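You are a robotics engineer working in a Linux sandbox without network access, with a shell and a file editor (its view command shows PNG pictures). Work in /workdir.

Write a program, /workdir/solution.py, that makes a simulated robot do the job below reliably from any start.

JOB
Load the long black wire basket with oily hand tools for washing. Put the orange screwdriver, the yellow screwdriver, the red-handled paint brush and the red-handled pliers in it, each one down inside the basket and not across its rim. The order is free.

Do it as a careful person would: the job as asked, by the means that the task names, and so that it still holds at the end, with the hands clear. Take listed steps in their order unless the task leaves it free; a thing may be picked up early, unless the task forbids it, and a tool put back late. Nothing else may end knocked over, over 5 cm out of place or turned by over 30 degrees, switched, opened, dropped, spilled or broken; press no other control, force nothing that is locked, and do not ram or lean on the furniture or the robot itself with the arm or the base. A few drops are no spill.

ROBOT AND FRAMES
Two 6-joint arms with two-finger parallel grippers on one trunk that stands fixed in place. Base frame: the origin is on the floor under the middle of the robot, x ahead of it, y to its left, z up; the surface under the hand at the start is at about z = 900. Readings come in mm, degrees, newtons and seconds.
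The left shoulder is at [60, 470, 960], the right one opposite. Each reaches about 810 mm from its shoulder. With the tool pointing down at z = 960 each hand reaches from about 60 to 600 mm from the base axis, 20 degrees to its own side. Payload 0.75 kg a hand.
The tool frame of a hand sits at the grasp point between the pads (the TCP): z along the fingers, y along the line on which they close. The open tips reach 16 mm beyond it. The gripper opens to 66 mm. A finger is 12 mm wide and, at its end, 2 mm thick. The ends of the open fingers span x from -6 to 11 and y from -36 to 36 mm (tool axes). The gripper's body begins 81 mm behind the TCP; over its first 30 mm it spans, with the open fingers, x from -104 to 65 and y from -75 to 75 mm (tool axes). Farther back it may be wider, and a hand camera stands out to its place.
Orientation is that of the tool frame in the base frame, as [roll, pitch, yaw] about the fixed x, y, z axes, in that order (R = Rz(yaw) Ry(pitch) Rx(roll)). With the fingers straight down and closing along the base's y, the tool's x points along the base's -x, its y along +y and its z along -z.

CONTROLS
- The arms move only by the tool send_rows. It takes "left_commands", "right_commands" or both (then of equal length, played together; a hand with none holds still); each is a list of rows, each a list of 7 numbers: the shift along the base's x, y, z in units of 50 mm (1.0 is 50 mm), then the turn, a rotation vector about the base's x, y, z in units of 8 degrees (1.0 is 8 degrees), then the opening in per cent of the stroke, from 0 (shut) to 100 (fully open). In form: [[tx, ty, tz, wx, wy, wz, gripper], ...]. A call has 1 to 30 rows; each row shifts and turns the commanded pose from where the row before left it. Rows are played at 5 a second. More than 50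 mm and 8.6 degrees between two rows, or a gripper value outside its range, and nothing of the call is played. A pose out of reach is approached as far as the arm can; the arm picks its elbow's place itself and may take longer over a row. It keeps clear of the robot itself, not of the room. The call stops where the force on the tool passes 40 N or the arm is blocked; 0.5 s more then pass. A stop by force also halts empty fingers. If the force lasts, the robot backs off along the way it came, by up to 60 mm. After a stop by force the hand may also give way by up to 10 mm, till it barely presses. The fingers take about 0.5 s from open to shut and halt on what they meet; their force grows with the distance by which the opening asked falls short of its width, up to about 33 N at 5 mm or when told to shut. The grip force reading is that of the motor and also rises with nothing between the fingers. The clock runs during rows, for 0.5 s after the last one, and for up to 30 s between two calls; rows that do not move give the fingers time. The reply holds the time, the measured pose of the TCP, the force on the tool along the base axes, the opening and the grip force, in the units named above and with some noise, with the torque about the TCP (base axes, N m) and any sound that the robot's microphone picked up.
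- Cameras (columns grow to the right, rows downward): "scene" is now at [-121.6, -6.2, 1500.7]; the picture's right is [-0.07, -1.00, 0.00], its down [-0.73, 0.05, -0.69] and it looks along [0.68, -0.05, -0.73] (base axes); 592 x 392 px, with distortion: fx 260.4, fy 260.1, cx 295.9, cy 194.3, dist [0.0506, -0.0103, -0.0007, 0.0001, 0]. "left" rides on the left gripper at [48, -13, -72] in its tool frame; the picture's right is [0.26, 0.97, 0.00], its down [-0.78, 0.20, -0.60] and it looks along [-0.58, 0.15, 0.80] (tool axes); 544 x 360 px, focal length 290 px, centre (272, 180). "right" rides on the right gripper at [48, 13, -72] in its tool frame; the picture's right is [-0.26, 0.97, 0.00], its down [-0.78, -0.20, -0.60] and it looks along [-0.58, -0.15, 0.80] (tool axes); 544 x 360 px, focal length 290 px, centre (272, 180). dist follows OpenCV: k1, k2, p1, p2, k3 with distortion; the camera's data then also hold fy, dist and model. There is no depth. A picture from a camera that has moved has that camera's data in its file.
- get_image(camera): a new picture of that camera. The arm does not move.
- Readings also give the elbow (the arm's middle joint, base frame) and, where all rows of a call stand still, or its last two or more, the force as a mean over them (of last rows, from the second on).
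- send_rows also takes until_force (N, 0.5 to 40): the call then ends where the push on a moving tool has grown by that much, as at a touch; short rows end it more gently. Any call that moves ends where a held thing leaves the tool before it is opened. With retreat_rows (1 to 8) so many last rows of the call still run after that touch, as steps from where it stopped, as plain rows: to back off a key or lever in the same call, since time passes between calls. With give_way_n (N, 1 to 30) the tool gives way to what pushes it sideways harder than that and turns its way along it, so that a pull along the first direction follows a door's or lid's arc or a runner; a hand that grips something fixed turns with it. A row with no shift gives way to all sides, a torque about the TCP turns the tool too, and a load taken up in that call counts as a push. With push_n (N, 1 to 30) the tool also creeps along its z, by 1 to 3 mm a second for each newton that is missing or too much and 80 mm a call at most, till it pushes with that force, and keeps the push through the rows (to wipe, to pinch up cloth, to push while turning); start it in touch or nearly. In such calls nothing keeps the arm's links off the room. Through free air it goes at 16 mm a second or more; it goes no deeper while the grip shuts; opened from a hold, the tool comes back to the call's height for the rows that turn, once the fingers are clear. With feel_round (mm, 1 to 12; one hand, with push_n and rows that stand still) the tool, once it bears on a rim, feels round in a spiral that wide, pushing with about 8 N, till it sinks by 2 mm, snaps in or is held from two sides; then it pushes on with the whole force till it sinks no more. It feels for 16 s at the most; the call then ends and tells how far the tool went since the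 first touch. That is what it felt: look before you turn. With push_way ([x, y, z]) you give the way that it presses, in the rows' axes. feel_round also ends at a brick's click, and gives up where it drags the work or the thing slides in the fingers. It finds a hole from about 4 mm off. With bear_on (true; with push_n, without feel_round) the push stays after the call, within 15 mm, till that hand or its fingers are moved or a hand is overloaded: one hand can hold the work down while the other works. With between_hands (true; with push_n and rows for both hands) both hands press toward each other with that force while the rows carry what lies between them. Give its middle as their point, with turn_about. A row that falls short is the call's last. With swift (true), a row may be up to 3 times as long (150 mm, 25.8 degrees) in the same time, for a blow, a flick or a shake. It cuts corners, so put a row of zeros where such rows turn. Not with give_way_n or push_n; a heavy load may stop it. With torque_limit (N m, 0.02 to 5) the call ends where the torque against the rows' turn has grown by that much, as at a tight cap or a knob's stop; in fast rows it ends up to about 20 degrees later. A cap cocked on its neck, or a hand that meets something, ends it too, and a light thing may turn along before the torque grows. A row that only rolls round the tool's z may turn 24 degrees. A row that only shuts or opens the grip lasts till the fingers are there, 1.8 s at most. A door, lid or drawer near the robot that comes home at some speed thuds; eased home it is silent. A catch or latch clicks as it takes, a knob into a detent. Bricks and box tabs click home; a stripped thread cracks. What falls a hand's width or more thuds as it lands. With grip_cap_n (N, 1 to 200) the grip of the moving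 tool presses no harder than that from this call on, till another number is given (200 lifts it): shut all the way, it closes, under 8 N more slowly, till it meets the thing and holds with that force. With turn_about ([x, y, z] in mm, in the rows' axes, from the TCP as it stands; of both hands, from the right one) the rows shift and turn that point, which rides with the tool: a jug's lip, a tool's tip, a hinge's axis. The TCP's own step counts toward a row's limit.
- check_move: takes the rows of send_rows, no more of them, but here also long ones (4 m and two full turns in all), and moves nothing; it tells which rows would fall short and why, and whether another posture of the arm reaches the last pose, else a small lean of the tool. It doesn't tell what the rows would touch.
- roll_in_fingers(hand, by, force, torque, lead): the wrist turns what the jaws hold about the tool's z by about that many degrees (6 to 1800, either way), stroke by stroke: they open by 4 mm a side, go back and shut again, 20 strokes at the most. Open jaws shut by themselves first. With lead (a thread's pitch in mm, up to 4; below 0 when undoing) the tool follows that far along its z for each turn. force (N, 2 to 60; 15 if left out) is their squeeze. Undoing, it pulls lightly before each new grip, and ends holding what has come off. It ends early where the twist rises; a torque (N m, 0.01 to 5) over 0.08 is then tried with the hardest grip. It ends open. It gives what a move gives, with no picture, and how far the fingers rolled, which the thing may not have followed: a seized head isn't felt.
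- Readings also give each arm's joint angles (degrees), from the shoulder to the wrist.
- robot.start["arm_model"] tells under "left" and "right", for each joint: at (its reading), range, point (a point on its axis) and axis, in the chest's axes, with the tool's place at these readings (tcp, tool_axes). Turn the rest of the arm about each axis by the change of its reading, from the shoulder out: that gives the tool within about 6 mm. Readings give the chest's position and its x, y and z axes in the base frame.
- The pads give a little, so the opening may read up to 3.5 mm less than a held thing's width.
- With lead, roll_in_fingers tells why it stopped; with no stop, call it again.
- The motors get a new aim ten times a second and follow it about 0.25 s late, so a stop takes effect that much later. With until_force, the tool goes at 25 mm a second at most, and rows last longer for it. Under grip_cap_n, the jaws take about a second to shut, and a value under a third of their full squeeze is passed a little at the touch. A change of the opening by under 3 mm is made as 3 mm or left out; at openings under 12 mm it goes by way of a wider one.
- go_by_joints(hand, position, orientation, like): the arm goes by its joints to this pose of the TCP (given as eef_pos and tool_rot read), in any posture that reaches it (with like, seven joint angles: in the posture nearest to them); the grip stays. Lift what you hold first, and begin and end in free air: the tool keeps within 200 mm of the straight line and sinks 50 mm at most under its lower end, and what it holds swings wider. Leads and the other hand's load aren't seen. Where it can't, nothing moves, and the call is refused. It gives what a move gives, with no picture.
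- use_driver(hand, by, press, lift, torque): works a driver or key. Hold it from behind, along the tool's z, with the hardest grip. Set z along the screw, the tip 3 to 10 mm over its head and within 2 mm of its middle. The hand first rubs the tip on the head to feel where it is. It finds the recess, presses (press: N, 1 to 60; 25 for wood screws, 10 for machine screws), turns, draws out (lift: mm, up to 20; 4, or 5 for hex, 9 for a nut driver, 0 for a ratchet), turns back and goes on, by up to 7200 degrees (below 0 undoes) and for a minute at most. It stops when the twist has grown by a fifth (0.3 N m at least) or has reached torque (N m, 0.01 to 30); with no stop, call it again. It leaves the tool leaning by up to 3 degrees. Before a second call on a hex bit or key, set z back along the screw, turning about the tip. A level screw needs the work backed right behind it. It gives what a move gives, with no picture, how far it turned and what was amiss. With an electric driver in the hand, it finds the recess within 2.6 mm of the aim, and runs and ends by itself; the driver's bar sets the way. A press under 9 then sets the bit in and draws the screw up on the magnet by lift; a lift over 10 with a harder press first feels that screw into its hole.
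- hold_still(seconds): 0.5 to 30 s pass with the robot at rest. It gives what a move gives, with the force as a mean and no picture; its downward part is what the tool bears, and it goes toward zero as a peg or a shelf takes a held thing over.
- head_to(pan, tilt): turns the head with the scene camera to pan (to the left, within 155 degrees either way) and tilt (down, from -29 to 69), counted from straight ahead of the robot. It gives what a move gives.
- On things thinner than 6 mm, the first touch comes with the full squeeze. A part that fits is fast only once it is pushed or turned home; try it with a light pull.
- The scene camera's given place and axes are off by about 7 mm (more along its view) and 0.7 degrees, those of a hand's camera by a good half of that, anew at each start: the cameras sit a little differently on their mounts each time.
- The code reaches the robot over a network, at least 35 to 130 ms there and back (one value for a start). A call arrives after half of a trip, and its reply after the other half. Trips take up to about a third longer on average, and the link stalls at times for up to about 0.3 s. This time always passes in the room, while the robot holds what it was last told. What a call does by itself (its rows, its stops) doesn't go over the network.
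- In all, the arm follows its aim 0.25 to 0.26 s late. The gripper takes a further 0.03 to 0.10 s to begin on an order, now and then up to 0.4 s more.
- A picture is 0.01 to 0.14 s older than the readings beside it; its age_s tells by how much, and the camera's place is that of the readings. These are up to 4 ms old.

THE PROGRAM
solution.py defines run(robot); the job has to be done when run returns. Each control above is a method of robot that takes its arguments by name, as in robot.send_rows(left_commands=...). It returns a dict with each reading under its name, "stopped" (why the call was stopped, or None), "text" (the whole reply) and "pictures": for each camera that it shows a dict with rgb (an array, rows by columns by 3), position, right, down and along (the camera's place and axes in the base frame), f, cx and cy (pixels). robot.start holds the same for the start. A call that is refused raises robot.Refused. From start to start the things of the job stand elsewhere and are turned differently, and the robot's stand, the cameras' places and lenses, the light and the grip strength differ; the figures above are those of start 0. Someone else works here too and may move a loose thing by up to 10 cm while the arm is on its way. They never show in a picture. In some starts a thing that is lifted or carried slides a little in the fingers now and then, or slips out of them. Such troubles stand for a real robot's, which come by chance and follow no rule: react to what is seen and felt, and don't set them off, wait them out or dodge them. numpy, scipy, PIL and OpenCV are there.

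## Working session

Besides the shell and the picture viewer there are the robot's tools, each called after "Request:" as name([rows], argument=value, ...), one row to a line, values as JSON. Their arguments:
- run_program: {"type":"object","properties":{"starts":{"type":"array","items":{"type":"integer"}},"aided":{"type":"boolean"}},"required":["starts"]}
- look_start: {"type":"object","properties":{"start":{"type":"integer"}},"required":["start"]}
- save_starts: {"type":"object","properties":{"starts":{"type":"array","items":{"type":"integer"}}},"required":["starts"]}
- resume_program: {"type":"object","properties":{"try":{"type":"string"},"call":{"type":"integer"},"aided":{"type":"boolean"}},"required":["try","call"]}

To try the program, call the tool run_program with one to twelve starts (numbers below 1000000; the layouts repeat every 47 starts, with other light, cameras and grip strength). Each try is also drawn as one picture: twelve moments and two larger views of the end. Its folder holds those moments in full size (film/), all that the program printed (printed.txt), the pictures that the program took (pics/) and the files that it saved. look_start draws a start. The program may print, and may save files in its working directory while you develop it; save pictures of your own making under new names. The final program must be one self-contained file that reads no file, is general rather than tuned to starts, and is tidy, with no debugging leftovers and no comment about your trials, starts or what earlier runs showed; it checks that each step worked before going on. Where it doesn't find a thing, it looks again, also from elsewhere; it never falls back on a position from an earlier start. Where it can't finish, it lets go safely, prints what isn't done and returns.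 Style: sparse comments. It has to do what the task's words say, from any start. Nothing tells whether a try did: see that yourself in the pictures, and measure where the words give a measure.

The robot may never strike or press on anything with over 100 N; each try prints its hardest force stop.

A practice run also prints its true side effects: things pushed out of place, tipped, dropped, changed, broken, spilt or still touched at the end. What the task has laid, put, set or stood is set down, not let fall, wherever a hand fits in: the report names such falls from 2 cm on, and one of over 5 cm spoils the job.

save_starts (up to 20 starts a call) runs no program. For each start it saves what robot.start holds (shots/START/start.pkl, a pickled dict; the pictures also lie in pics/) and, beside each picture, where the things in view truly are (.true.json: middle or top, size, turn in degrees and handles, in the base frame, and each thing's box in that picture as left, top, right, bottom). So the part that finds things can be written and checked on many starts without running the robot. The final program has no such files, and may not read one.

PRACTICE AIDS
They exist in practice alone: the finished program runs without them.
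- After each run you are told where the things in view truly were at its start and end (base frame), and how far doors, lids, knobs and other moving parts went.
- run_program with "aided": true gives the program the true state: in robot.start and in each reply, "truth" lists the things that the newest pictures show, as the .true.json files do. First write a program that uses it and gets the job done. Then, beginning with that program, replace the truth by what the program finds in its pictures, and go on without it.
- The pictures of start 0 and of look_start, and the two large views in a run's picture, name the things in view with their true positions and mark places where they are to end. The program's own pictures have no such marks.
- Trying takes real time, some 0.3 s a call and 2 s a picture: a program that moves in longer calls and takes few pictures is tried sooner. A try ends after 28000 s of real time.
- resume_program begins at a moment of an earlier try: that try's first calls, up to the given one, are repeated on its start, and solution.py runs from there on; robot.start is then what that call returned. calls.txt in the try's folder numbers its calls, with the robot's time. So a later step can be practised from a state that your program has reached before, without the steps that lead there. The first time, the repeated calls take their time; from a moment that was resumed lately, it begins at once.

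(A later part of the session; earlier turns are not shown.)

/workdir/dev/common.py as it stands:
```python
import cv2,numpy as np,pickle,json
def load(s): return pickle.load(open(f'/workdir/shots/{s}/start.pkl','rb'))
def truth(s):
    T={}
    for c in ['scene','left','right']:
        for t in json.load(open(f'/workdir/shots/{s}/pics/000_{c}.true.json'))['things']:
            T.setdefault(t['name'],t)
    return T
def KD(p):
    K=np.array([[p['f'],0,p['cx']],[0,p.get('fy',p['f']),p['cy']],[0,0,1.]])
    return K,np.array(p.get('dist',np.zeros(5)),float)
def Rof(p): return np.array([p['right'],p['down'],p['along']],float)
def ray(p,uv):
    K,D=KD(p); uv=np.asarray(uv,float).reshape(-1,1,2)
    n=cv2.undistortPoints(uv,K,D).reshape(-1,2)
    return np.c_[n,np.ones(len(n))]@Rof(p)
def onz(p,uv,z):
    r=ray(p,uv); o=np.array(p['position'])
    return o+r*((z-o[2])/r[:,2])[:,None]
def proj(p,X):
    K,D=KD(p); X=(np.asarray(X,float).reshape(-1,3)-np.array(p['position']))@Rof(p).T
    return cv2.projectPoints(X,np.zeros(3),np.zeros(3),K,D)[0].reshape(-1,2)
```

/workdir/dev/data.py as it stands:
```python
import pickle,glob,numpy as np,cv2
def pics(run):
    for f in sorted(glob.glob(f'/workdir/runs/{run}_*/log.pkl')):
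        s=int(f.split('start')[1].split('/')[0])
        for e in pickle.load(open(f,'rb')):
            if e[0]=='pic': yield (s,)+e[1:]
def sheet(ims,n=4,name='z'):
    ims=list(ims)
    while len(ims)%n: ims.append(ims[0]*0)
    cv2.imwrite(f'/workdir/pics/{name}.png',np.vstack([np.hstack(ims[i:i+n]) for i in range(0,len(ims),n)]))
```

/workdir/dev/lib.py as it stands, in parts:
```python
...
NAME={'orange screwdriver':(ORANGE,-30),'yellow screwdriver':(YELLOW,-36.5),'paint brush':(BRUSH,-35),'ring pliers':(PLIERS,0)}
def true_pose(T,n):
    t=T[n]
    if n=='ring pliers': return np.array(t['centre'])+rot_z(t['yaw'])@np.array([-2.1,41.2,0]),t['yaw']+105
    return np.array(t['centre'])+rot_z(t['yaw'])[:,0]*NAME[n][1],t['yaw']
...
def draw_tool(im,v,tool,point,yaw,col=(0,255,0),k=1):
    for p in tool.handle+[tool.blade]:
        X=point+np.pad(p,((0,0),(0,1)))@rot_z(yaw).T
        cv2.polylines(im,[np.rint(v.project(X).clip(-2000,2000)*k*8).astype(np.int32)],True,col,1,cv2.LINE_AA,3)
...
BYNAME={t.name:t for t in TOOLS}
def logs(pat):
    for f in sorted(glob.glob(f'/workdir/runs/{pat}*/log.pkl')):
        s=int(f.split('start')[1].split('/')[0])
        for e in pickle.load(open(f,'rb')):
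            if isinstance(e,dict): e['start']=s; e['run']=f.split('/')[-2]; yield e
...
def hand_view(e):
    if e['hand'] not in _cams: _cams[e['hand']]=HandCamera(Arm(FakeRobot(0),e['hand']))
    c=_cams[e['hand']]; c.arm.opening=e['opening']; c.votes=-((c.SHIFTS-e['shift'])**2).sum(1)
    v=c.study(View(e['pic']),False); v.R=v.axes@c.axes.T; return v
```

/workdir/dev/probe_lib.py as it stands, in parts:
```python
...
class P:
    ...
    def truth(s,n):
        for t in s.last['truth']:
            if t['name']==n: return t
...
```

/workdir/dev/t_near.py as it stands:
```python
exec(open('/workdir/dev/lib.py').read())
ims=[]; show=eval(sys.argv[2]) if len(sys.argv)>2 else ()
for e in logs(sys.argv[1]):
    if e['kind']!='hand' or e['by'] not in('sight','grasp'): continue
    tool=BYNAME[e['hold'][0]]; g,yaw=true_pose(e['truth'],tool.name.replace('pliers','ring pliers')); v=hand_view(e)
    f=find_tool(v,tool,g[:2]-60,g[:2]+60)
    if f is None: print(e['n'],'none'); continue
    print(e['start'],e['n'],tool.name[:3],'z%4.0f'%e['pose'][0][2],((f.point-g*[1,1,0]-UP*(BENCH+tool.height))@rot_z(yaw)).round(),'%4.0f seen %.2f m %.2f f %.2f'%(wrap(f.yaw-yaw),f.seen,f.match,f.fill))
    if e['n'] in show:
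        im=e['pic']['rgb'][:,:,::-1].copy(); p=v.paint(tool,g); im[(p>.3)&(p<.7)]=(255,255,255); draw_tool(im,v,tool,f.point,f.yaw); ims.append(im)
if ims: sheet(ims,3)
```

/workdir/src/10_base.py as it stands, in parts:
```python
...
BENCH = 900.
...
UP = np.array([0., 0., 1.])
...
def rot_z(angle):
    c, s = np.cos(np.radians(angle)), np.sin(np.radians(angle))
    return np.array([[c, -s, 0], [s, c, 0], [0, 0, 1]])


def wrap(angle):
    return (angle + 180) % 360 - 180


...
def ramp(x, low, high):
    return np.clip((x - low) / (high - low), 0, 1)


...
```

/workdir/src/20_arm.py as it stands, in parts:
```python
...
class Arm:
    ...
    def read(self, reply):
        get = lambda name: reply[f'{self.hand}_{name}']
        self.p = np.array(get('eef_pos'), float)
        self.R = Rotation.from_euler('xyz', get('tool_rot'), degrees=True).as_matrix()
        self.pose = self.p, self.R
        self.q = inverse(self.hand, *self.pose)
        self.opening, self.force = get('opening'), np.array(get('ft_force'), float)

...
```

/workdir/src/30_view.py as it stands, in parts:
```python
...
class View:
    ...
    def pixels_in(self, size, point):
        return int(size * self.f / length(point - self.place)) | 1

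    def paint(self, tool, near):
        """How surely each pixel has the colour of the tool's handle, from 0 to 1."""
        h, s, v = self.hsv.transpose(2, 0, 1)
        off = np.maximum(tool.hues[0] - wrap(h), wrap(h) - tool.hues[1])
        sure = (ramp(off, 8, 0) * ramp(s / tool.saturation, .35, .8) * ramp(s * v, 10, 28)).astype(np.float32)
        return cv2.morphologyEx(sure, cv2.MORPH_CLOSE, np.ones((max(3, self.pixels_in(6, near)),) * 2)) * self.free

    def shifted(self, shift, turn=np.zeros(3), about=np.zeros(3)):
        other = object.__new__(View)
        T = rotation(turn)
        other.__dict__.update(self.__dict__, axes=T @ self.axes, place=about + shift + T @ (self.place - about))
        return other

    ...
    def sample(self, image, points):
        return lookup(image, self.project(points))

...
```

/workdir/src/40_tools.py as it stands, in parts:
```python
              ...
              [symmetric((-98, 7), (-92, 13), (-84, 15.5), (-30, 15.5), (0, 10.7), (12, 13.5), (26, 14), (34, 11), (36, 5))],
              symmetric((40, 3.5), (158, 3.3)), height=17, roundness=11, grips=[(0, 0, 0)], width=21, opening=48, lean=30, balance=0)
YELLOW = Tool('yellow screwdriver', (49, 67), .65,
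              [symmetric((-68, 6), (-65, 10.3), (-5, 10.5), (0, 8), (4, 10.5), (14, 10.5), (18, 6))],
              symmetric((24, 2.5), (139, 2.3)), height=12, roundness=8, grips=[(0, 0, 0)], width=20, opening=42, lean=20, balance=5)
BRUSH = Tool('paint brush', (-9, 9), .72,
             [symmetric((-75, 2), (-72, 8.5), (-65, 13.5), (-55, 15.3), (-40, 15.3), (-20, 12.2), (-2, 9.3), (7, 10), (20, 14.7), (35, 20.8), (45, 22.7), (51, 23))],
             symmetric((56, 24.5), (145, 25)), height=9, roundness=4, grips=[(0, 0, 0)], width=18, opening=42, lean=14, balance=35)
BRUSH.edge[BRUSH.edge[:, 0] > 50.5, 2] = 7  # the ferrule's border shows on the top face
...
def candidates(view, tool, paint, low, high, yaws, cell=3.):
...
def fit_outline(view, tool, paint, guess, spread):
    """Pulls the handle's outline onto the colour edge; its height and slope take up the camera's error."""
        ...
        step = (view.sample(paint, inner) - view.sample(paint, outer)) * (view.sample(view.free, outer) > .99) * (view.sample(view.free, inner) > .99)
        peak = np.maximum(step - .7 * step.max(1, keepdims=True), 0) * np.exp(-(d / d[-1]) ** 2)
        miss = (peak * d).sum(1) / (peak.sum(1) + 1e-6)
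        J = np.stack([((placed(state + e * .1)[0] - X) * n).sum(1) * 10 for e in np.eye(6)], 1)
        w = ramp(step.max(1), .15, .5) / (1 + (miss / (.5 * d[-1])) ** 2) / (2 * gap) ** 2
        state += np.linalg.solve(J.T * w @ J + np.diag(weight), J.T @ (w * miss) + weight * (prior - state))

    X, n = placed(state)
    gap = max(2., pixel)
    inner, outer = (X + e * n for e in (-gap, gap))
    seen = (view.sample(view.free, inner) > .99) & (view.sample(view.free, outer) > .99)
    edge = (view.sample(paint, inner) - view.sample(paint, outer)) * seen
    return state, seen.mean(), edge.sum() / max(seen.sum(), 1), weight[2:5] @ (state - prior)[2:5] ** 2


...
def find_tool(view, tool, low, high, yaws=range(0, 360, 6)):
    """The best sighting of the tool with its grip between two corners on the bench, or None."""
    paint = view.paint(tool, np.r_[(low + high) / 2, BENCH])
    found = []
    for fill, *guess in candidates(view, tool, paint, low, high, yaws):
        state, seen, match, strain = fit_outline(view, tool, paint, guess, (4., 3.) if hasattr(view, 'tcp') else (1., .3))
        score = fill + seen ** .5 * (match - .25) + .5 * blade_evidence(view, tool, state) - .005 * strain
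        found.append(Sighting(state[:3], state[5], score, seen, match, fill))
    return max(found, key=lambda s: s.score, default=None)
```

View /workdir/pics/z.png

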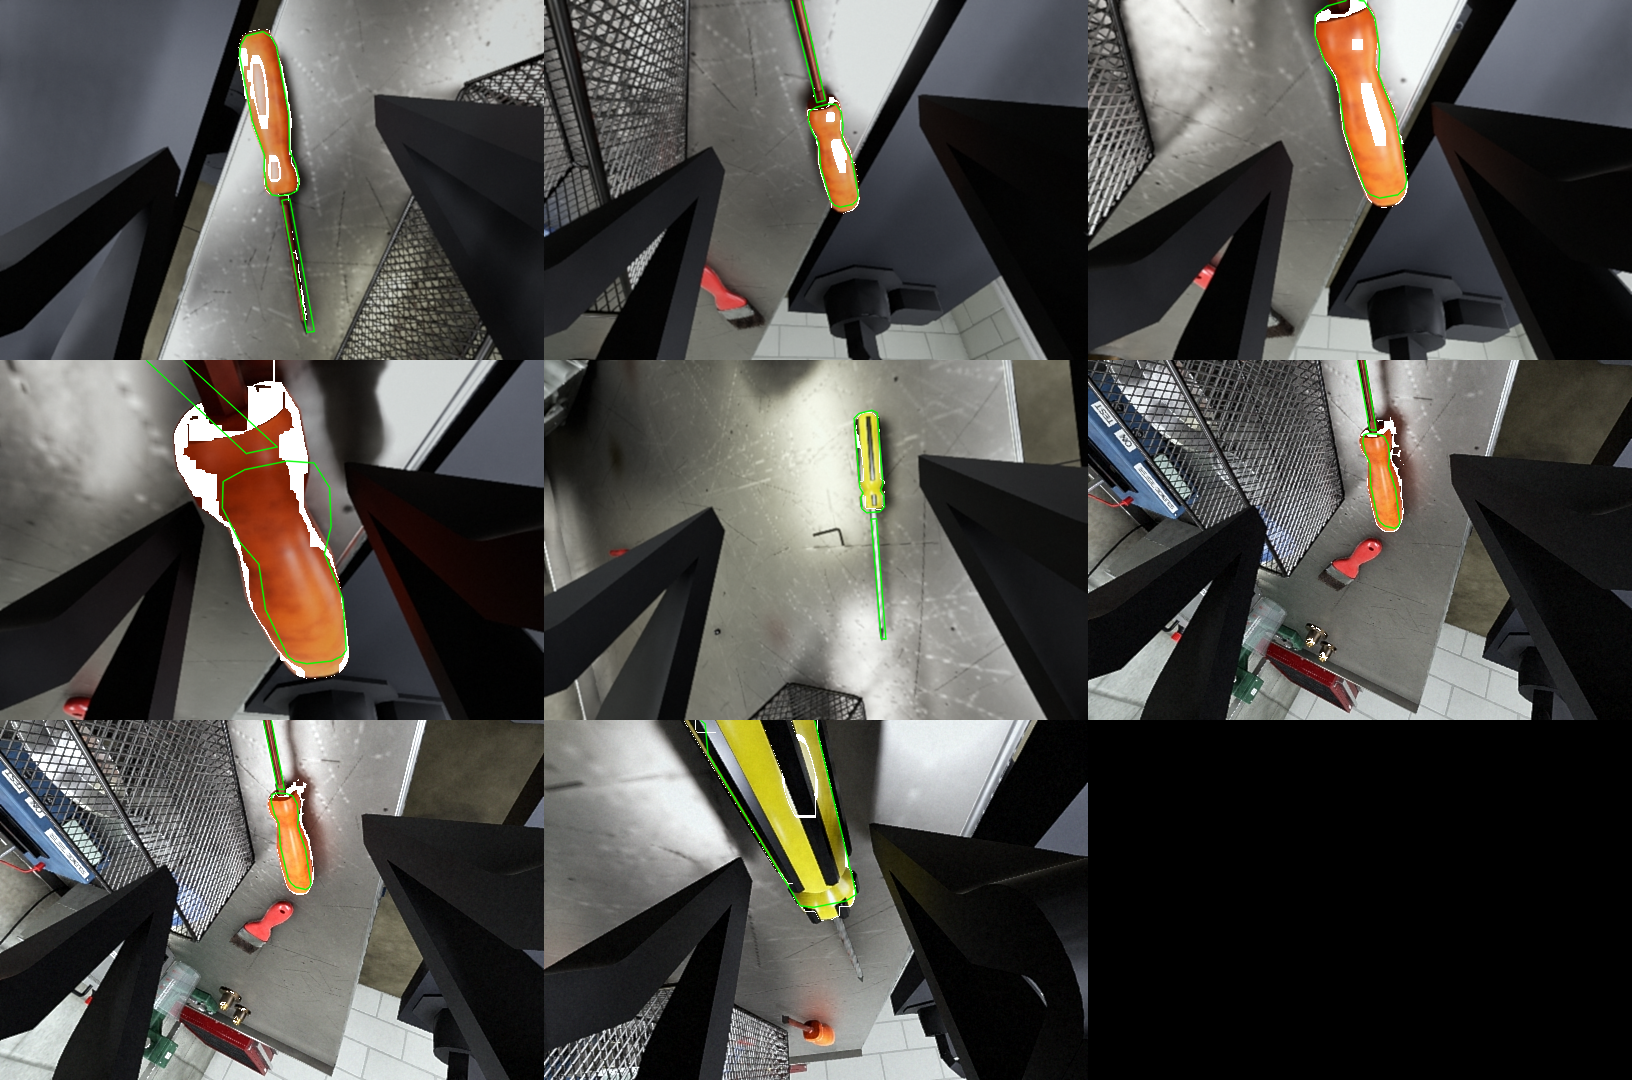

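```bash
cd /workdir && python3 dev/t_near.py '013_start25' '(9,13,18,21,31,74)' | head -12; python3 - <<'E'
exec(open('/workdir/dev/lib.py').read())
for e in logs('013_start25'):
    if e['n'] in (21,31,44): print(e['n'],e['truth']['orange screwdriver'])
E
```

```text
25 9 ora z1097 [-5.  5.  1.]   -8 seen 0.74 m 0.56 f 0.44
25 13 ora z1014 [-5.  4.  3.]   -4 seen 0.57 m 0.61 f 0.44
25 18 ora z 975 [-4.  3.  3.]   -0 seen 0.52 m 0.59 f 0.40
25 21 ora z 953 [-3.  2.  4.]    1 seen 0.54 m 0.59 f 0.42
25 31 ora z 929 [-3.  1.  7.]    4 seen 0.56 m 0.53 f 0.39
25 49 ora z1094 [-5.  6.  1.]   -8 seen 0.74 m 0.56 f 0.43
25 55 ora z1012 [-5.  3.  3.]   -6 seen 0.57 m 0.64 f 0.45
25 58 ora z 976 [-4.  3.  4.]   -0 seen 0.54 m 0.56 f 0.41
25 61 ora z 953 [-3.  2.  6.]    1 seen 0.55 m 0.57 f 0.43
25 74 ora z 930 [-1.  1.  6.]    2 seen 0.58 m 0.61 f 0.40
25 91 pai z1080 [-7. -1.  2.]   -3 seen 0.98 m 0.77 f 0.76
25 94 pai z1005 [-4.  1. -1.]   -3 seen 0.77 m 0.79 f 0.66
21 {'name': 'orange screwdriver', 'centre': [360.0, -49.0, 920.0], 'size': [256.0, 31.0, 35.0], 'yaw': -90.0, 'tilt': 3, 'foot_top_z': [896.0, 944.0], 't': 31.6}
31 {'name': 'orange screwdriver', 'centre': [360.0, -49.0, 920.0], 'size': [256.0, 31.0, 35.0], 'yaw': -90.0, 'tilt': 3, 'foot_top_z': [896.0, 944.0], 't': 39.1}
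44 {'name': 'orange screwdriver', 'centre': [364.0, -48.0, 920.0], 'size': [256.0, 31.0, 35.0], 'yaw': -86.0, 'tilt': 3, 'foot_top_z': [896.0, 944.0], 't': 60.6}
```

View /workdir/pics/z.png

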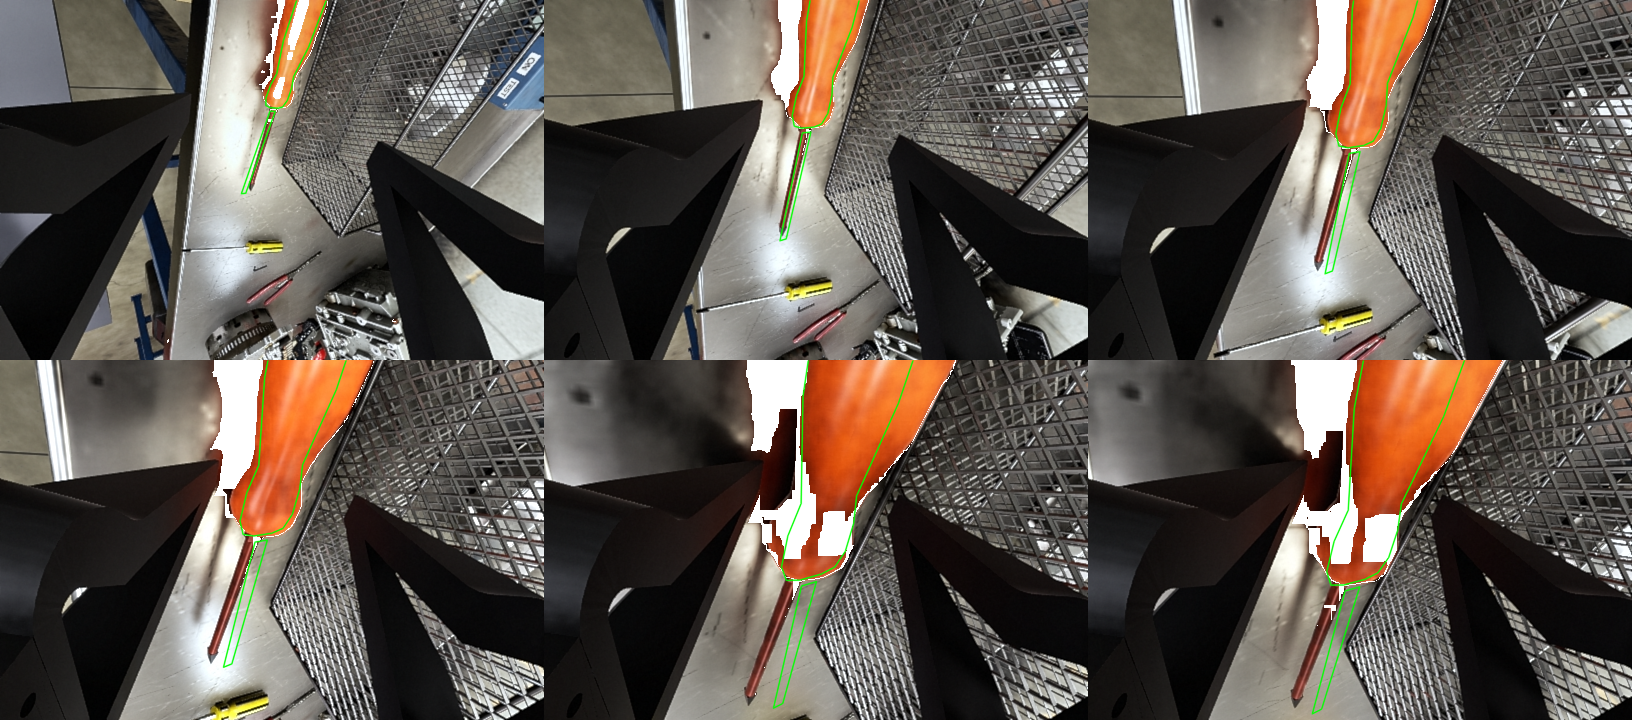

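```bash
cd /workdir && cat dev/t_plan.py dev/t_clutter.py dev/t_scene.py dev/t_tools.py; ls shots | wc -l; python3 - <<'E'
exec(open('/workdir/dev/lib.py').read())
for s in range(36):
    T=common.truth(s); out='%2d B%s %3d '%(s,T['wire basket']['centre'][:2] if 'wire basket' in T else [k for k in T if 'basket' in k],0)
    for n in NAME:
        g,y=true_pose(T,n); out+=' %s(%4.0f %4.0f %4.0f)'%(n[:2],g[0],g[1],y%360)
    print(out)
print({k:(v['centre'],v['size']) for k,v in common.truth(0).items()})
E
```

```text
exec(open('/workdir/dev/t_clutter.py').read().replace("__name__=='__main__'","0"))
def describe(h):
    G=h.axes; tilt=-np.degrees(np.arcsin(G[2,0]/np.hypot(G[2,0],G[2,2]))); lean=np.degrees(np.arcsin(G[2,1]/1))
    return '%s t%3.0f l%3.0f %s'%(h.hand[0],tilt,lean,'+' if G[0,0]>0 else '-')
def describe_drop(h,d,b):
    if d is None: return 'NONE'
    p,R=d.release; A=R@h.axes.T; o=p-A@h.place; L=b.axes.T@A
    balls=b.local(o+h.tool.balls@A.T)
    return 'c%3.0f z%4.0f com%4.0f low%4.0f pit%3.0f rol%3.0f m%2.0f s%3.0f'%(d.cost,p[2],o[2]+h.tool.balance*A[2,0],(balls[:,2]-h.tool.radii).min(),-np.degrees(np.arcsin(A[2,0])),np.degrees(np.arctan2(A[2,1],A[2,2])),46-(abs(balls[:,0])+h.tool.radii).max(),max(stretch(h.hand,*d.hover),stretch(h.hand,*d.release)))
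if __name__=='__main__':
  for s in eval(sys.argv[1]):
    T,b,S,C=world(s)
    for t in TOOLS:
        if len(sys.argv)>2 and t.name[:2] not in sys.argv[2]: continue
        t0=time.time(); h=plan_pick(t,S[t],b,C); dt=time.time()-t0
        if h is None: print(s,t.name,'NO PICK'); continue
        print('%2d'%s,t.name[:3],describe(h),'pc%3.0f s%3.0f'%(pick_cost(h,S[t],b,C),stretch(h.hand,*h.above(S[t],0))),'|',describe_drop(h,plan_drop(h,b),b),'%.1fs'%dt,flush=True)
exec(open('/workdir/dev/lib.py').read())
import json
def world(s):
    R=FakeRobot(s); T=common.truth(s); v=View(R.start['pictures']['scene']); b=find_basket(v)
    S={NAME[n][0]:Sighting(*true_pose(T,n)) for n in NAME}
    known=[b.corners(10)]+[x.points(t) for t,x in S.items()]
    C=Clutter(); C.carve(v,known)
    for h in SIDE: C.carve(HandCamera(Arm(R,h)).first,known)
    return T,b,S,C
def plan_view(T,b,S,C,k=.3):
    top=((C.room==0)*np.arange(1,13)).max(2)
    im=cv2.resize(np.dstack([np.where(top>0,60+top*15,0).astype(np.uint8)]*3)[::-1,::-1],None,fx=10*k,fy=10*k,interpolation=cv2.INTER_NEAREST)
    im=np.vstack([im,np.zeros((int(170*k),im.shape[1],3),np.uint8)])
    px=lambda P: np.stack([(855-P[:,1])*k,(895-P[:,0])*k],1).astype(np.int32)
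    cv2.polylines(im,[cv2.convexHull(px(b.corners()))],True,(255,255,0))
    for t,x in S.items(): cv2.polylines(im,[cv2.convexHull(px(x.points(t)))],True,(0,255,0))
    for n in ('valve body','funnel'):
        if n in T:
            t=T[n]; P=np.array(t['centre'])+np.array([[-1,-1,0],[-1,1,0],[1,1,0],[1,-1,0]])*np.array(t['size'])/2@rot_z(t['yaw']).T
            cv2.polylines(im,[px(P)],True,(0,0,255))
    return im,px
if __name__=='__main__':
    sheet([plan_view(*world(s))[0] for s in (0,6,12,13,16,18,21,25,29,30,33,34)],3)
exec(open('/workdir/dev/lib.py').read())
ims=[];E=[]
for s in range(36):
    pic=common.load(s)['pictures']['scene']; T=common.truth(s); v=View(pic); t0=time.time(); b=Basket(np.zeros(3),0); t1=time.time()
    line_='%2d basket %.2f '%(s,b.score)
    if 0:
        t=T['mesh basket']; e=b.centre[:2]-(t.get('top') or t['centre'])[:2]; line_+='%5.1f %5.1f %4.1f'%(*e,b.yaw-(t['yaw']%180-90)); E.append(e)
    else: line_='%2d'%s
    for n,(tool,_) in NAME.items():
        g,yaw=true_pose(T,n); lo,hi=np.array([180,-750]),np.array([850,700])
        f=find_tool(v,tool,lo,hi); e=f.point-g
        line_+=' | %4.0f %4.0f %4.0f m%.2f f%.2f'%(e[0],e[1],wrap(f.yaw-yaw),f.match,f.fill)
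    print(line_)
exec(open('/workdir/dev/lib.py').read())
cams={};ims=[]
for s,tag,h,pose,op,pic,T in pics('010'):
    if (s,h) not in cams: cams[s,h]=HandCamera(Arm(FakeRobot(s),h)); c=cams[s,h]; print('start cal',s,h,c.SHIFTS[c.votes.argmax()])
    c=cams[s,h]; c.arm.robot.pic=pic; c.arm.opening=op; t0=time.time(); v=c.look()
    tool=NAME[tag[0]][0]; g,yaw=true_pose(T,tag[0]); t1=time.time()
    f=find_tool(v,tool,g[:2]-130,g[:2]+130)
    if f is None: print(s,tag,'none'); continue
    print(s,tag[0][:6],tag[1],c.SHIFTS[c.votes.argmax()],'err',(f.point-g)@rot_z(yaw),round(wrap(f.yaw-yaw),1),'%.2f seen %.2f match %.2f'%(f.score,f.seen,f.match),'%.2f %.2f'%(t1-t0,time.time()-t1))
    im=pic['rgb'][:,:,::-1].copy(); im[v.free<.5,0]=90; draw_tool(im,v,tool,f.point,f.yaw)
    if tag[1]==sys.argv[1]: ims.append(cv2.resize(im,(408,270),interpolation=cv2.INTER_AREA))
sheet(ims[:20],4)
36
 0 B['mesh basket']   0  or( 264    3   96) ye( 329 -357  260) pa( 427  236   91) ri( 558 -446  199)
 1 B['mesh basket']   0  or( 340  -86  265) ye( 332 -516   92) pa( 421  260  206) ri( 579 -395   84)
 2 B['mesh basket']   0  or( 379   64   97) ye( 334 -315   98) pa( 374  352    4) ri( 581 -356  226)
 3 B['mesh basket']   0  or( 295  -85   84) ye( 262 -303  264) pa( 408  218  192) ri( 501 -516  210)
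 4 B['mesh basket']   0  or( 303   19  254) ye( 272 -403   62) pa( 382  348   80) ri( 621 -458  266)
 5 B[]   0  or( 347  -46   86) ye( 275 -305  304) pa( 294  216   96) ri( 550 -429  103)
 6 B[]   0  or( 324  -64   99) ye( 416 -285   93) pa( 481  259   97) ri( 605 -424  102)
 7 B['mesh basket']   0  or( 266 -104   87) ye( 282 -297  292) pa( 332  353  305) ri( 588 -526  196)
 8 B['mesh basket']   0  or( 323  -28   73) ye( 379 -400   90) pa( 438  419  275) ri( 644 -429  237)
 9 B['mesh basket']   0  or( 288  -90   61) ye( 320 -392  136) pa( 363  271  209) ri( 560 -531  139)
10 B['mesh basket']   0  or( 409   34   88) ye( 324 -261  310) pa( 447  405  282) ri( 686 -452  311)
11 B['mesh basket']   0  or( 280   -6  259) ye( 325 -264  236) pa( 359  257   92) ri( 652 -458    2)
12 B[]   0  or( 277   43  300) ye( 348 -422   85) pa( 342  370  120) ri( 722 -369  178)
13 B['mesh basket']   0  or( 386   15  276) ye( 338 -383   97) pa( 443  233   57) ri( 579 -514   28)
14 B['mesh basket']   0  or( 383 -124  104) ye( 397 -452  114) pa( 410  222  193) ri( 614 -511  169)
15 B['mesh basket']   0  or( 394  -38  261) ye( 399 -348  107) pa( 448  404  277) ri( 656 -409  358)
16 B['mesh basket']   0  or( 311    6  246) ye( 332 -355  263) pa( 326  296  347) ri( 478 -461  101)
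17 B['mesh basket']   0  or( 291  -17  102) ye( 276 -403   76) pa( 397  342  179) ri( 511 -483  153)
18 B['mesh basket']   0  or( 371   56  295) ye( 418 -211  292) pa( 438  486  265) ri( 617 -352  163)
19 B['mesh basket']   0  or( 360  -69  270) ye( 362 -391  261) pa( 412  250   64) ri( 520 -446  125)
20 B['mesh basket']   0  or( 282  -43  269) ye( 271 -395  307) pa( 382  295  295) ri( 581 -546    3)
21 B[]   0  or( 291  -53   76) ye( 301 -388   90) pa( 426  254  197) ri( 625 -472  113)
22 B['mesh basket']   0  or( 299  -33  251) ye( 284 -309  253) pa( 341  233   40) ri( 577 -390  285)
23 B['mesh basket']   0  or( 311 -117   86) ye( 349 -391  272) pa( 311  314  241) ri( 554 -552  222)
24 B['mesh basket']   0  or( 347  -11   87) ye( 380 -352   87) pa( 405  305  209) ri( 683 -487  311)
25 B['mesh basket']   0  or( 360  -19  270) ye( 411 -335  160) pa( 326  297  270) ri( 580 -506   47)
26 B['mesh basket']   0  or( 295  -70  100) ye( 291 -385  107) pa( 325  250  107) ri( 636 -453   19)
27 B['mesh basket']   0  or( 331   76  274) ye( 306 -416  271) pa( 402  251  179) ri( 559 -461  192)
28 B['mesh basket']   0  or( 308  -42  279) ye( 342 -338  249) pa( 384  206   53) ri( 637 -558  294)
29 B[]   0  or( 302  156  279) ye( 369 -307  185) pa( 379  333  177) ri( 594 -487  359)
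30 B['mesh basket']   0  or( 276  -49  297) ye( 303 -304  268) pa( 299  225  259) ri( 485 -522  214)
31 B['mesh basket']   0  or( 385    4  272) ye( 308 -448   93) pa( 407  317  327) ri( 588 -460  203)
32 B['mesh basket']   0  or( 302    4  259) ye( 304 -475   91) pa( 278  318  311) ri( 521 -499  311)
33 B['mesh basket']   0  or( 293  -60  103) ye( 353 -301  212) pa( 413  339  170) ri( 532 -440  186)
34 B['mesh basket']   0  or( 328    2  262) ye( 472 -412  175) pa( 326  180    4) ri( 701 -526  337)
35 B['mesh basket']   0  or( 263    3  284) ye( 269 -316  264) pa( 367  259  152) ri( 587 -497   30)Traceback (most recent call last):
  File "<stdin>", line 7, in <module>
KeyError: 'centre'
```

```bash
cd /workdir && (python3 dev/t_plan.py '(12,34,24,10,8,28,18,2,4,21,11,15,26,29)' pl > /tmp/a.txt &  python3 dev/t_plan.py '(28,20,19,9,18,10,8,15,13,0,31,6)' pa > /tmp/b.txt; wait); cat /tmp/a.txt /tmp/b.txt; python3 - <<'E'
exec(open('/workdir/dev/lib.py').read())
for k,v in common.truth(0).items(): print(k,{a:b for a,b in v.items() if a in('centre','top','size','yaw')})
E
```

```text
12 pli r t 44 l 10 + pc173 s592 | c178 z1059 com1045 low 937 pit-40 rol 60 m16 s540 0.2s
34 pli r t-33 l  0 + pc 15 s542 | c114 z1041 com 992 low 928 pit 40 rol 60 m16 s529 0.3s
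24 pli r t-22 l  0 + pc  6 s510 | c143 z1053 com1006 low 938 pit 40 rol-60 m16 s565 0.8s
10 pli r t-33 l  5 + pc 22 s491 | c153 z1048 com1000 low 947 pit 30 rol-60 m16 s577 0.6s
 8 pli r t-22 l 10 - pc 36 s562 | c176 z1056 com1044 low 936 pit-40 rol-60 m16 s557 0.7s
28 pli r t 22 l  0 - pc 19 s489 | c144 z1053 com1009 low 942 pit 40 rol-60 m16 s529 0.9s
18 pli r t-33 l -5 - pc 21 s537 | c197 z1061 com1051 low 943 pit-40 rol 60 m16 s569 1.0s
 2 pli r t -0 l  5 - pc 15 s572 | c210 z1069 com1054 low 957 pit-30 rol-60 m16 s572 0.7s
 4 pli r t-33 l  5 + pc 21 s554 | c118 z1043 com 994 low 926 pit 40 rol-60 m16 s526 0.7s
21 pli r t-33 l  5 - pc 29 s554 | c189 z1061 com1051 low 943 pit-40 rol-60 m16 s547 0.9s
11 pli r t-22 l  0 + pc  6 s485 | c140 z1053 com1006 low 941 pit 40 rol 60 m16 s516 1.1s
15 pli r t-22 l  0 + pc  6 s505 | c147 z1053 com1006 low 941 pit 40 rol 60 m16 s574 1.0s
26 pli r t-22 l  5 + pc 13 s458 | c133 z1050 com1002 low 938 pit 40 rol 60 m16 s497 0.9s
29 pli r t-22 l  5 + pc 14 s440 | c133 z1050 com1002 low 938 pit 40 rol 60 m16 s551 1.0s
28 pai l t-33 l -7 + pc 21 s476 | c240 z1070 com1051 low 994 pit 20 rol 60 m32 s578 3.7s
20 pai l t-33 l -7 + pc 44 s292 | c188 z1063 com1032 low 947 pit 40 rol 60 m32 s579 2.7s
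19 pai l t-33 l  7 + pc 22 s441 | c193 z1051 com1030 low 973 pit 20 rol 60 m20 s569 3.5s
 9 pai l t-22 l -7 + pc 14 s413 | c199 z1067 com1037 low 952 pit 40 rol 60 m32 s581 3.6s
18 pai l t 22 l  0 - pc 11 s420 | c161 z1053 com1024 low 941 pit 40 rol 50 m20 s560 3.7s
10 pai l t-33 l -7 + pc 53 s366 | c151 z1053 com1019 low 938 pit 40 rol 40 m26 s555 1.7s
 8 pai l t-33 l  0 + pc 16 s393 | c151 z1050 com1019 low 936 pit 40 rol 50 m20 s565 2.7s
15 pai l t-33 l  0 + pc 37 s396 | c147 z1043 com1011 low 930 pit 40 rol 40 m20 s576 1.9s
13 pai l t-33 l 14 + pc 80 s439 | c175 z1045 com1021 low 963 pit 20 rol 60 m20 s568 0.9s
 0 pai l t 22 l 14 + pc198 s381 | c186 z1059 com1027 low 953 pit 40 rol 10 m20 s577 1.8s
31 pai l t-33 l  0 + pc146 s292 | c169 z1057 com1027 low 942 pit 40 rol 60 m20 s571 2.7s
 6 pai l t-33 l-14 - pc147 s396 | c240 z1064 com1045 low1004 pit 20 rol-10 m20 s578 2.0s
orange screwdriver {'centre': [261.0, 33.0, 920.0], 'size': [256.0, 31.0, 35.0], 'yaw': 96.0}
mesh basket {'top': [445.0, -80.0, 905.0], 'size': [340.0, 82.0], 'yaw': -90.0}
yellow screwdriver {'centre': [323.0, -393.0, 913.0], 'size': [209.0, 20.0, 23.0], 'yaw': -100.0}
paint brush {'centre': [426.0, 271.0, 908.0], 'size': [220.0, 51.0, 17.0], 'yaw': 91.0}
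ring pliers {'centre': [599.0, -441.0, 906.0], 'size': [47.0, 222.0, 15.0], 'yaw': 94.0}
hex key {'centre': [404.0, -434.0, 902.0], 'size': [34.0, 20.0, 4.0], 'yaw': -175.0}
shift solenoid {'centre': [472.0, -660.0, 1011.0], 'size': [51.0, 24.0, 31.0], 'yaw': -158.0}
valve body {'centre': [454.0, -775.0, 1010.0], 'size': [218.0, 258.0, 59.0], 'yaw': -158.0}
clutch drum {'centre': [421.0, -759.0, 940.0], 'size': [196.0, 196.0, 80.0], 'yaw': -90.0}
pliers handle {'centre': [609.0, -393.0, 906.0]}
funnel {'centre': [580.0, 240.0, 962.0], 'size': [135.0, 115.0, 125.0], 'yaw': -90.0}
spacer sleeve {'centre': [609.0, -323.0, 903.0], 'size': [8.0, 8.0, 7.0], 'yaw': -90.0}
```

```bash
cd /workdir && python3 - <<'E'
import re
p='src/40_tools.py'; s=open(p).read()
s=s.replace('''    for fill, *guess in candidates(view, tool, paint, low, high, yaws):
        state, seen, match, strain = fit_outline(view, tool, paint, guess, (4., 3.) if hasattr(view, 'tcp') else (1., .3))
''','''    for fill, *guess in candidates(view, tool, paint, low, high, yaws):
        inside = [*guess[:2], BENCH + tool.height] + (tool.edge - 6 * tool.normals) @ rot_z(guess[2]).T
        state, seen, match, strain = fit_outline(view, tool, view.without_mirror_image(paint, inside), guess, (4., 3.) if hasattr(view, 'tcp') else (1., .3))
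''')
open(p,'w').write(s)
p='src/30_view.py'; s=open(p).read()
s=s.replace('''    def shifted(self''','''    def without_mirror_image(self, paint, inside):
        """Tones down colour that is much duller than at the given points, as a reflection in the bench is."""
        chroma = self.hsv[..., 1] * self.hsv[..., 2]
        typical = np.percentile(self.sample(chroma * paint, inside), 85)
        return np.minimum(paint, cv2.morphologyEx(ramp(chroma / max(typical, 1), .1, .55).astype(np.float32), cv2.MORPH_CLOSE, np.ones((max(3, self.pixels_in(6, inside[0])),) * 2)))

    def shifted(self''',1)
open(p,'w').write(s)
E
cat > dev/t_near.py <<'E'
exec(open('/workdir/dev/lib.py').read())
ims=[]; show=eval(sys.argv[2]) if len(sys.argv)>2 else (); only=sys.argv[3:] 
for e in logs(sys.argv[1]):
    if e['kind']!='hand' or e['by'] not in('sight','grasp'): continue
    tool=BYNAME[e['hold'][0]]
    if only and tool.name[:2] not in only: continue
    g,yaw=true_pose(e['truth'],tool.name.replace('pliers','ring pliers')); v=hand_view(e)
    f=find_tool(v,tool,g[:2]-60,g[:2]+60)
    if f is None: print(e['n'],'none'); continue
    print(e['start'],e['n'],tool.name[:3],'z%4.0f'%e['pose'][0][2],((f.point-g*[1,1,0]-UP*(BENCH+tool.height))@rot_z(yaw)).round(),'%4.0f seen %.2f m %.2f f %.2f'%(wrap(f.yaw-yaw),f.seen,f.match,f.fill))
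    if (e['start'],e['n']) in show:
        im=e['pic']['rgb'][:,:,::-1].copy(); p=v.without_mirror_image(v.paint(tool,g),f.point+(tool.edge-6*tool.normals)@rot_z(f.yaw).T); im[(p>.3)&(p<.7)]=(255,255,255); draw_tool(im,v,tool,f.point,f.yaw); ims.append(im)
if ims: sheet(ims,3)
E
python3 dev/t_near.py '013_start' '((25,9),(25,21),(25,31),(13,9),(12,43),(12,127))' or ye
```

```text
0 9 ora z1085 [-3.  9. -2.]    0 seen 1.00 m 0.81 f 0.71
0 14 ora z1000 [-5.  4. -2.]   -1 seen 1.00 m 0.94 f 0.84
0 18 ora z 960 [-5.  1.  0.]   -1 seen 0.93 m 0.95 f 0.87
0 20 ora z 940 [-7.  0.  1.]   -1 seen 0.90 m 0.89 f 0.85
0 32 ora z 919 [-9. -1.  1.]   -1 seen 0.69 m 0.80 f 0.57
0 47 ora z1077 [-3.  9. -2.]    0 seen 1.00 m 0.79 f 0.68
0 53 ora z1001 [-4.  4. -1.]   -1 seen 1.00 m 0.95 f 0.86
0 56 ora z 961 [-5.  1. -1.]   -1 seen 0.95 m 0.96 f 0.88
0 59 ora z 938 [-7.  0.  0.]   -1 seen 0.89 m 0.87 f 0.84
0 71 ora z 919 [-9. -1.  1.]   -1 seen 0.69 m 0.80 f 0.58
0 135 yel z1087 [-13.  -3.   2.]   -0 seen 1.00 m 0.93 f 0.84
0 140 yel z1086 [ -2. -11.  -2.]   -2 seen 1.00 m 0.91 f 0.83
0 145 yel z1004 [-0. -8. -4.]   -3 seen 1.00 m 0.81 f 0.79
0 147 yel z 964 [ 0. -6. -4.]   -3 seen 1.00 m 0.80 f 0.87
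0 149 yel z 939 [ 0. -4. -5.]   -2 seen 1.00 m 0.76 f 0.75
0 158 yel z 918 [ 0. -3. -6.]   -1 seen 1.00 m 0.73 f 0.75
12 9 ora z1082 [-6. -5.  2.]    2 seen 1.00 m 0.85 f 0.63
12 14 ora z1067 [-14.  -8.   3.]    1 seen 1.00 m 0.73 f 0.77
12 20 ora z1004 [-5. -5.  3.]    0 seen 0.94 m 0.96 f 0.79
12 25 ora z 966 [-0. -4.  4.]   -0 seen 0.94 m 0.94 f 0.83
12 29 ora z 943 [-5. -4.  6.]   -2 seen 1.00 m 0.74 f 0.82
12 43 ora z 921 [-17.  -4.   3.]   -3 seen 0.99 m 0.46 f 0.77
12 127 yel z1090 [ 1. 16. -5.]   -2 seen 1.00 m 0.55 f 0.63
12 136 yel z1083 [11.  7. -3.]   -1 seen 1.00 m 0.91 f 0.83
12 142 yel z1004 [4. 6. 3.]   -2 seen 0.60 m 1.00 f 0.59
12 145 yel z 968 [2. 5. 1.]   -2 seen 0.60 m 1.00 f 0.57
12 147 yel z 945 [1. 4. 0.]   -2 seen 0.60 m 1.00 f 0.57
12 160 yel z 918 [ 0.  3. -1.]   -3 seen 0.63 m 1.00 f 0.60
13 9 ora z1096 [-22.   8.   3.]   -2 seen 1.00 m 0.41 f 0.73
13 20 ora z1092 [-16.   6.   4.]   -2 seen 1.00 m 0.39 f 0.68
13 109 yel z1084 [-20.  -4.   1.]   -3 seen 0.83 m 0.90 f 0.73
13 113 yel z1004 [-13.  -1.   0.]   -2 seen 0.77 m 0.96 f 0.71
13 118 yel z 969 [-10.   0.   0.]   -2 seen 0.69 m 0.96 f 0.63
13 120 yel z 942 [-9.  1. -0.]   -1 seen 0.69 m 0.96 f 0.63
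13 130 yel z 916 [-3.  1. -2.]   -1 seen 0.74 m 0.87 f 0.63
25 9 ora z1097 [-5.  5.  1.]   -8 seen 0.74 m 0.56 f 0.44
25 13 ora z1014 [-5.  3.  3.]   -3 seen 0.57 m 0.61 f 0.44
25 18 ora z 975 [-4.  3.  4.]   -1 seen 0.52 m 0.60 f 0.40
25 21 ora z 953 [-4.  1.  6.]   -0 seen 0.53 m 0.62 f 0.42
25 31 ora z 929 [-3.  1.  7.]    4 seen 0.56 m 0.56 f 0.39
25 49 ora z1094 [-5.  6.  1.]   -8 seen 0.74 m 0.56 f 0.43
25 55 ora z1012 [-6.  2.  4.]   -3 seen 0.58 m 0.60 f 0.45
25 58 ora z 976 [-4.  2.  4.]   -0 seen 0.53 m 0.57 f 0.41
25 61 ora z 953 [-4.  1.  6.]    0 seen 0.54 m 0.62 f 0.43
25 74 ora z 930 [-2.  0.  7.]    3 seen 0.57 m 0.65 f 0.40
25 144 yel z1081 [ 6. -6. -0.]    1 seen 1.00 m 0.83 f 0.83
25 149 yel z1001 [ 2. -3. -0.]    0 seen 1.00 m 0.88 f 0.88
25 152 yel z 962 [ 0. -2. -0.]    0 seen 1.00 m 0.92 f 0.89
25 154 yel z 940 [-0. -1. -0.]   -0 seen 1.00 m 0.91 f 0.90
25 163 yel z 917 [-1. -0. -1.]   -0 seen 0.94 m 0.83 f 0.87
```

View /workdir/pics/z.png

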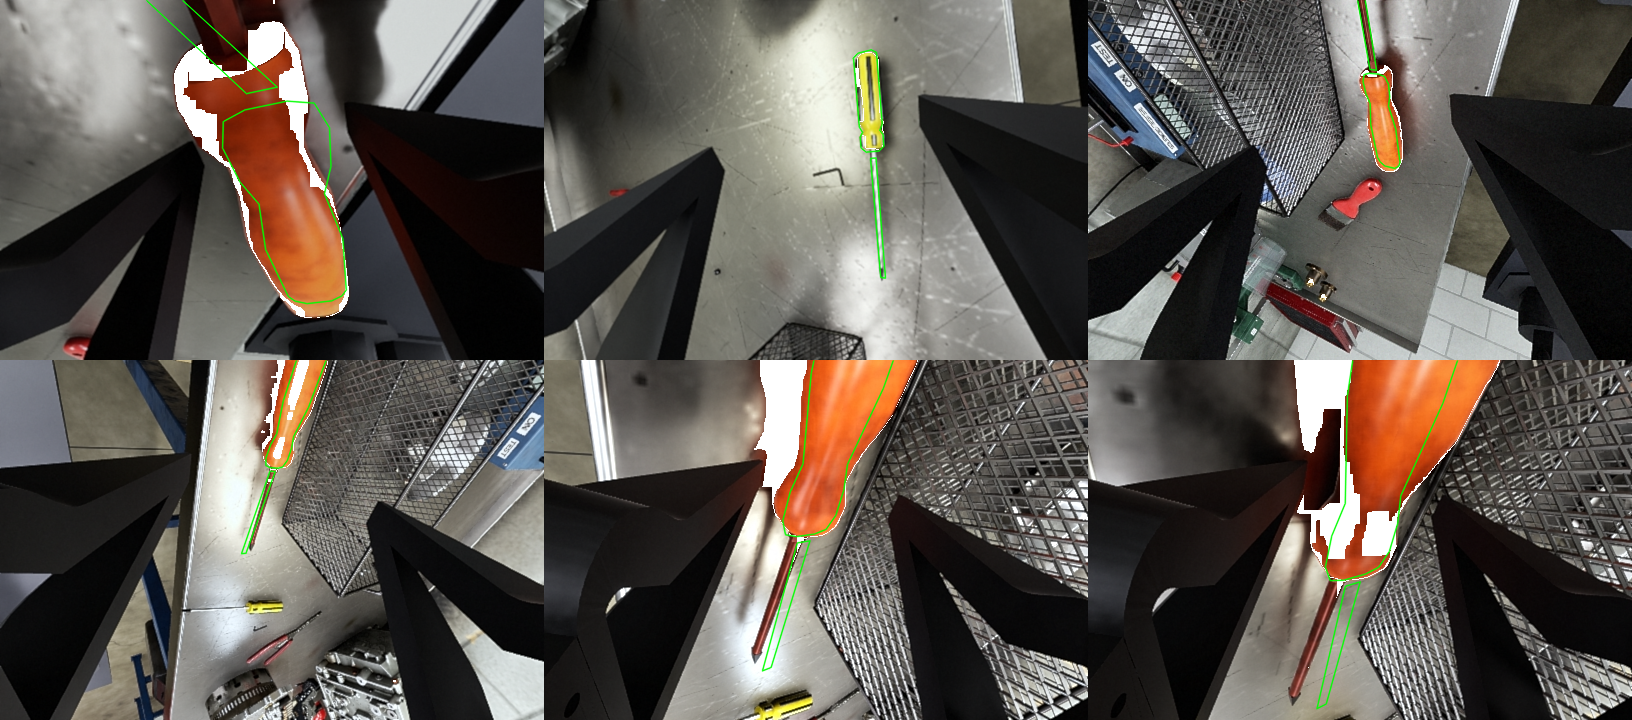

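```bash
cd /workdir && python3 - <<'E'
import re
p='src/40_tools.py'; s=open(p).read()
s=s.replace('''        inside = [*guess[:2], BENCH + tool.height] + (tool.edge - 6 * tool.normals) @ rot_z(guess[2]).T
''','').replace('view.without_mirror_image(paint, inside)','paint')
s=s.replace('roundness=11, grips=[(0, 0, 0)], width=21','roundness=15.5, grips=[(-2, 0, 0)], width=28')
s=s.replace('roundness=8, grips=[(0, 0, 0)], width=20','roundness=10, grips=[(0, 0, 0)], width=19')
s=s.replace('width=18, opening=42, lean=14','width=22, opening=42, lean=14')
s=s.replace('''    gap = max(2., pixel)
    inner, outer = (X + e * n for e in (-gap, gap))''','''    gap = max(3., 1.3 * pixel)
    inner, outer = (X + e * n for e in (-gap, gap))''')
open(p,'w').write(s)
p='src/30_view.py'; s=open(p).read()
s=re.sub(r'    def without_mirror_image.*?(    def shifted)',r'\1',s,flags=re.S)
open(p,'w').write(s)
p='dev/t_near.py'; s=open(p).read()
s=s.replace("v.without_mirror_image(v.paint(tool,g),f.point+(tool.edge-6*tool.normals)@rot_z(f.yaw).T)","v.paint(tool,g)")
open(p,'w').write(s)
E
python3 dev/t_near.py '013_start' '()' or ye | awk '{printf "%s%s", $0, (NR%2?" | ":"\n")}'
```

```text
0 9 ora z1085 [-3.  9. -2.]    0 seen 1.00 m 0.86 f 0.71 | 0 14 ora z1000 [-5.  4. -2.]   -1 seen 1.00 m 0.93 f 0.84
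0 18 ora z 960 [-4.  1. -0.]   -1 seen 0.91 m 0.94 f 0.87 | 0 20 ora z 940 [-7.  0.  0.]   -1 seen 0.89 m 0.91 f 0.85
0 32 ora z 919 [-9. -1.  1.]   -1 seen 0.69 m 0.84 f 0.57 | 0 47 ora z1077 [-3.  9. -3.]   -0 seen 1.00 m 0.83 f 0.68
0 53 ora z1001 [-4.  4. -2.]   -1 seen 1.00 m 0.95 f 0.86 | 0 56 ora z 961 [-4.  1. -1.]   -1 seen 0.93 m 0.95 f 0.88
0 59 ora z 938 [-7.  0.  0.]   -1 seen 0.87 m 0.90 f 0.84 | 0 71 ora z 919 [-9. -1.  1.]   -1 seen 0.69 m 0.84 f 0.58
0 135 yel z1087 [-13.  -3.   2.]   -0 seen 1.00 m 0.93 f 0.84 | 0 140 yel z1086 [ -2. -11.  -1.]   -2 seen 1.00 m 0.92 f 0.83
0 145 yel z1004 [-0. -8. -3.]   -3 seen 1.00 m 0.92 f 0.79 | 0 147 yel z 964 [ 0. -6. -3.]   -3 seen 1.00 m 0.96 f 0.87
0 149 yel z 939 [ 1. -5. -4.]   -3 seen 1.00 m 0.94 f 0.75 | 0 158 yel z 918 [ 0. -3. -5.]   -2 seen 1.00 m 0.95 f 0.75
12 9 ora z1082 [-5. -5.  3.]    2 seen 1.00 m 0.91 f 0.63 | 12 14 ora z1067 [-13.  -8.   3.]    1 seen 1.00 m 0.85 f 0.77
12 20 ora z1004 [-4. -5.  3.]    0 seen 0.93 m 0.95 f 0.79 | 12 25 ora z 966 [ 1. -4.  3.]   -0 seen 0.92 m 0.96 f 0.83
12 29 ora z 943 [-5. -3.  5.]   -1 seen 1.00 m 0.87 f 0.82 | 12 43 ora z 921 [-21.  -3.   1.]   -2 seen 1.00 m 0.49 f 0.77
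12 127 yel z1090 [ 2. 17. -4.]   -2 seen 1.00 m 0.72 f 0.63 | 12 136 yel z1083 [10.  6. -2.]   -1 seen 1.00 m 0.96 f 0.83
12 142 yel z1004 [4. 6. 3.]   -2 seen 0.60 m 1.00 f 0.59 | 12 145 yel z 968 [2. 5. 2.]   -2 seen 0.59 m 1.00 f 0.57
12 147 yel z 945 [1. 4. 2.]   -2 seen 0.60 m 1.00 f 0.57 | 12 160 yel z 918 [-0.  3. -0.]   -3 seen 0.63 m 1.00 f 0.60
13 9 ora z1096 [-21.   8.   2.]   -2 seen 1.00 m 0.61 f 0.73 | 13 20 ora z1092 [-17.   7.   3.]   -2 seen 1.00 m 0.63 f 0.68
13 109 yel z1084 [-20.  -4.   2.]   -3 seen 0.83 m 0.91 f 0.73 | 13 113 yel z1004 [-17.  -0.   4.]   -2 seen 0.76 m 0.97 f 0.71
13 118 yel z 969 [-12.   1.   1.]   -2 seen 0.69 m 0.97 f 0.63 | 13 120 yel z 942 [-9.  1. -0.]   -1 seen 0.69 m 0.95 f 0.63
13 130 yel z 916 [-58.   2.  -1.]  178 seen 0.70 m 0.92 f 0.63 | 25 9 ora z1097 [-6.  4.  1.]   -6 seen 0.73 m 0.74 f 0.44
25 13 ora z1014 [-5.  4.  2.]   -4 seen 0.56 m 0.80 f 0.44 | 25 18 ora z 975 [-4.  4.  2.]   -3 seen 0.52 m 0.80 f 0.40
25 21 ora z 953 [-4.  2.  3.]   -2 seen 0.53 m 0.81 f 0.42 | 25 31 ora z 929 [-5.  1.  5.]    1 seen 0.54 m 0.73 f 0.39
25 49 ora z1094 [-5.  5.  1.]   -6 seen 0.74 m 0.73 f 0.43 | 25 55 ora z1012 [-5.  4.  2.]   -6 seen 0.57 m 0.77 f 0.45
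25 58 ora z 976 [-4.  3.  2.]   -3 seen 0.53 m 0.80 f 0.41 | 25 61 ora z 953 [-3.  3.  4.]   -2 seen 0.54 m 0.80 f 0.43
25 74 ora z 930 [-4.  1.  5.]    0 seen 0.55 m 0.70 f 0.40 | 25 144 yel z1081 [ 6. -6. -0.]    1 seen 1.00 m 0.90 f 0.83
25 149 yel z1001 [ 3. -3.  1.]    1 seen 1.00 m 0.94 f 0.88 | 25 152 yel z 962 [ 1. -2.  1.]    0 seen 1.00 m 0.97 f 0.89
25 154 yel z 940 [ 1. -2.  1.]   -0 seen 1.00 m 0.97 f 0.90 | 25 163 yel z 917 [ 1. -1.  0.]   -0 seen 0.96 m 0.99 f 0.87
```

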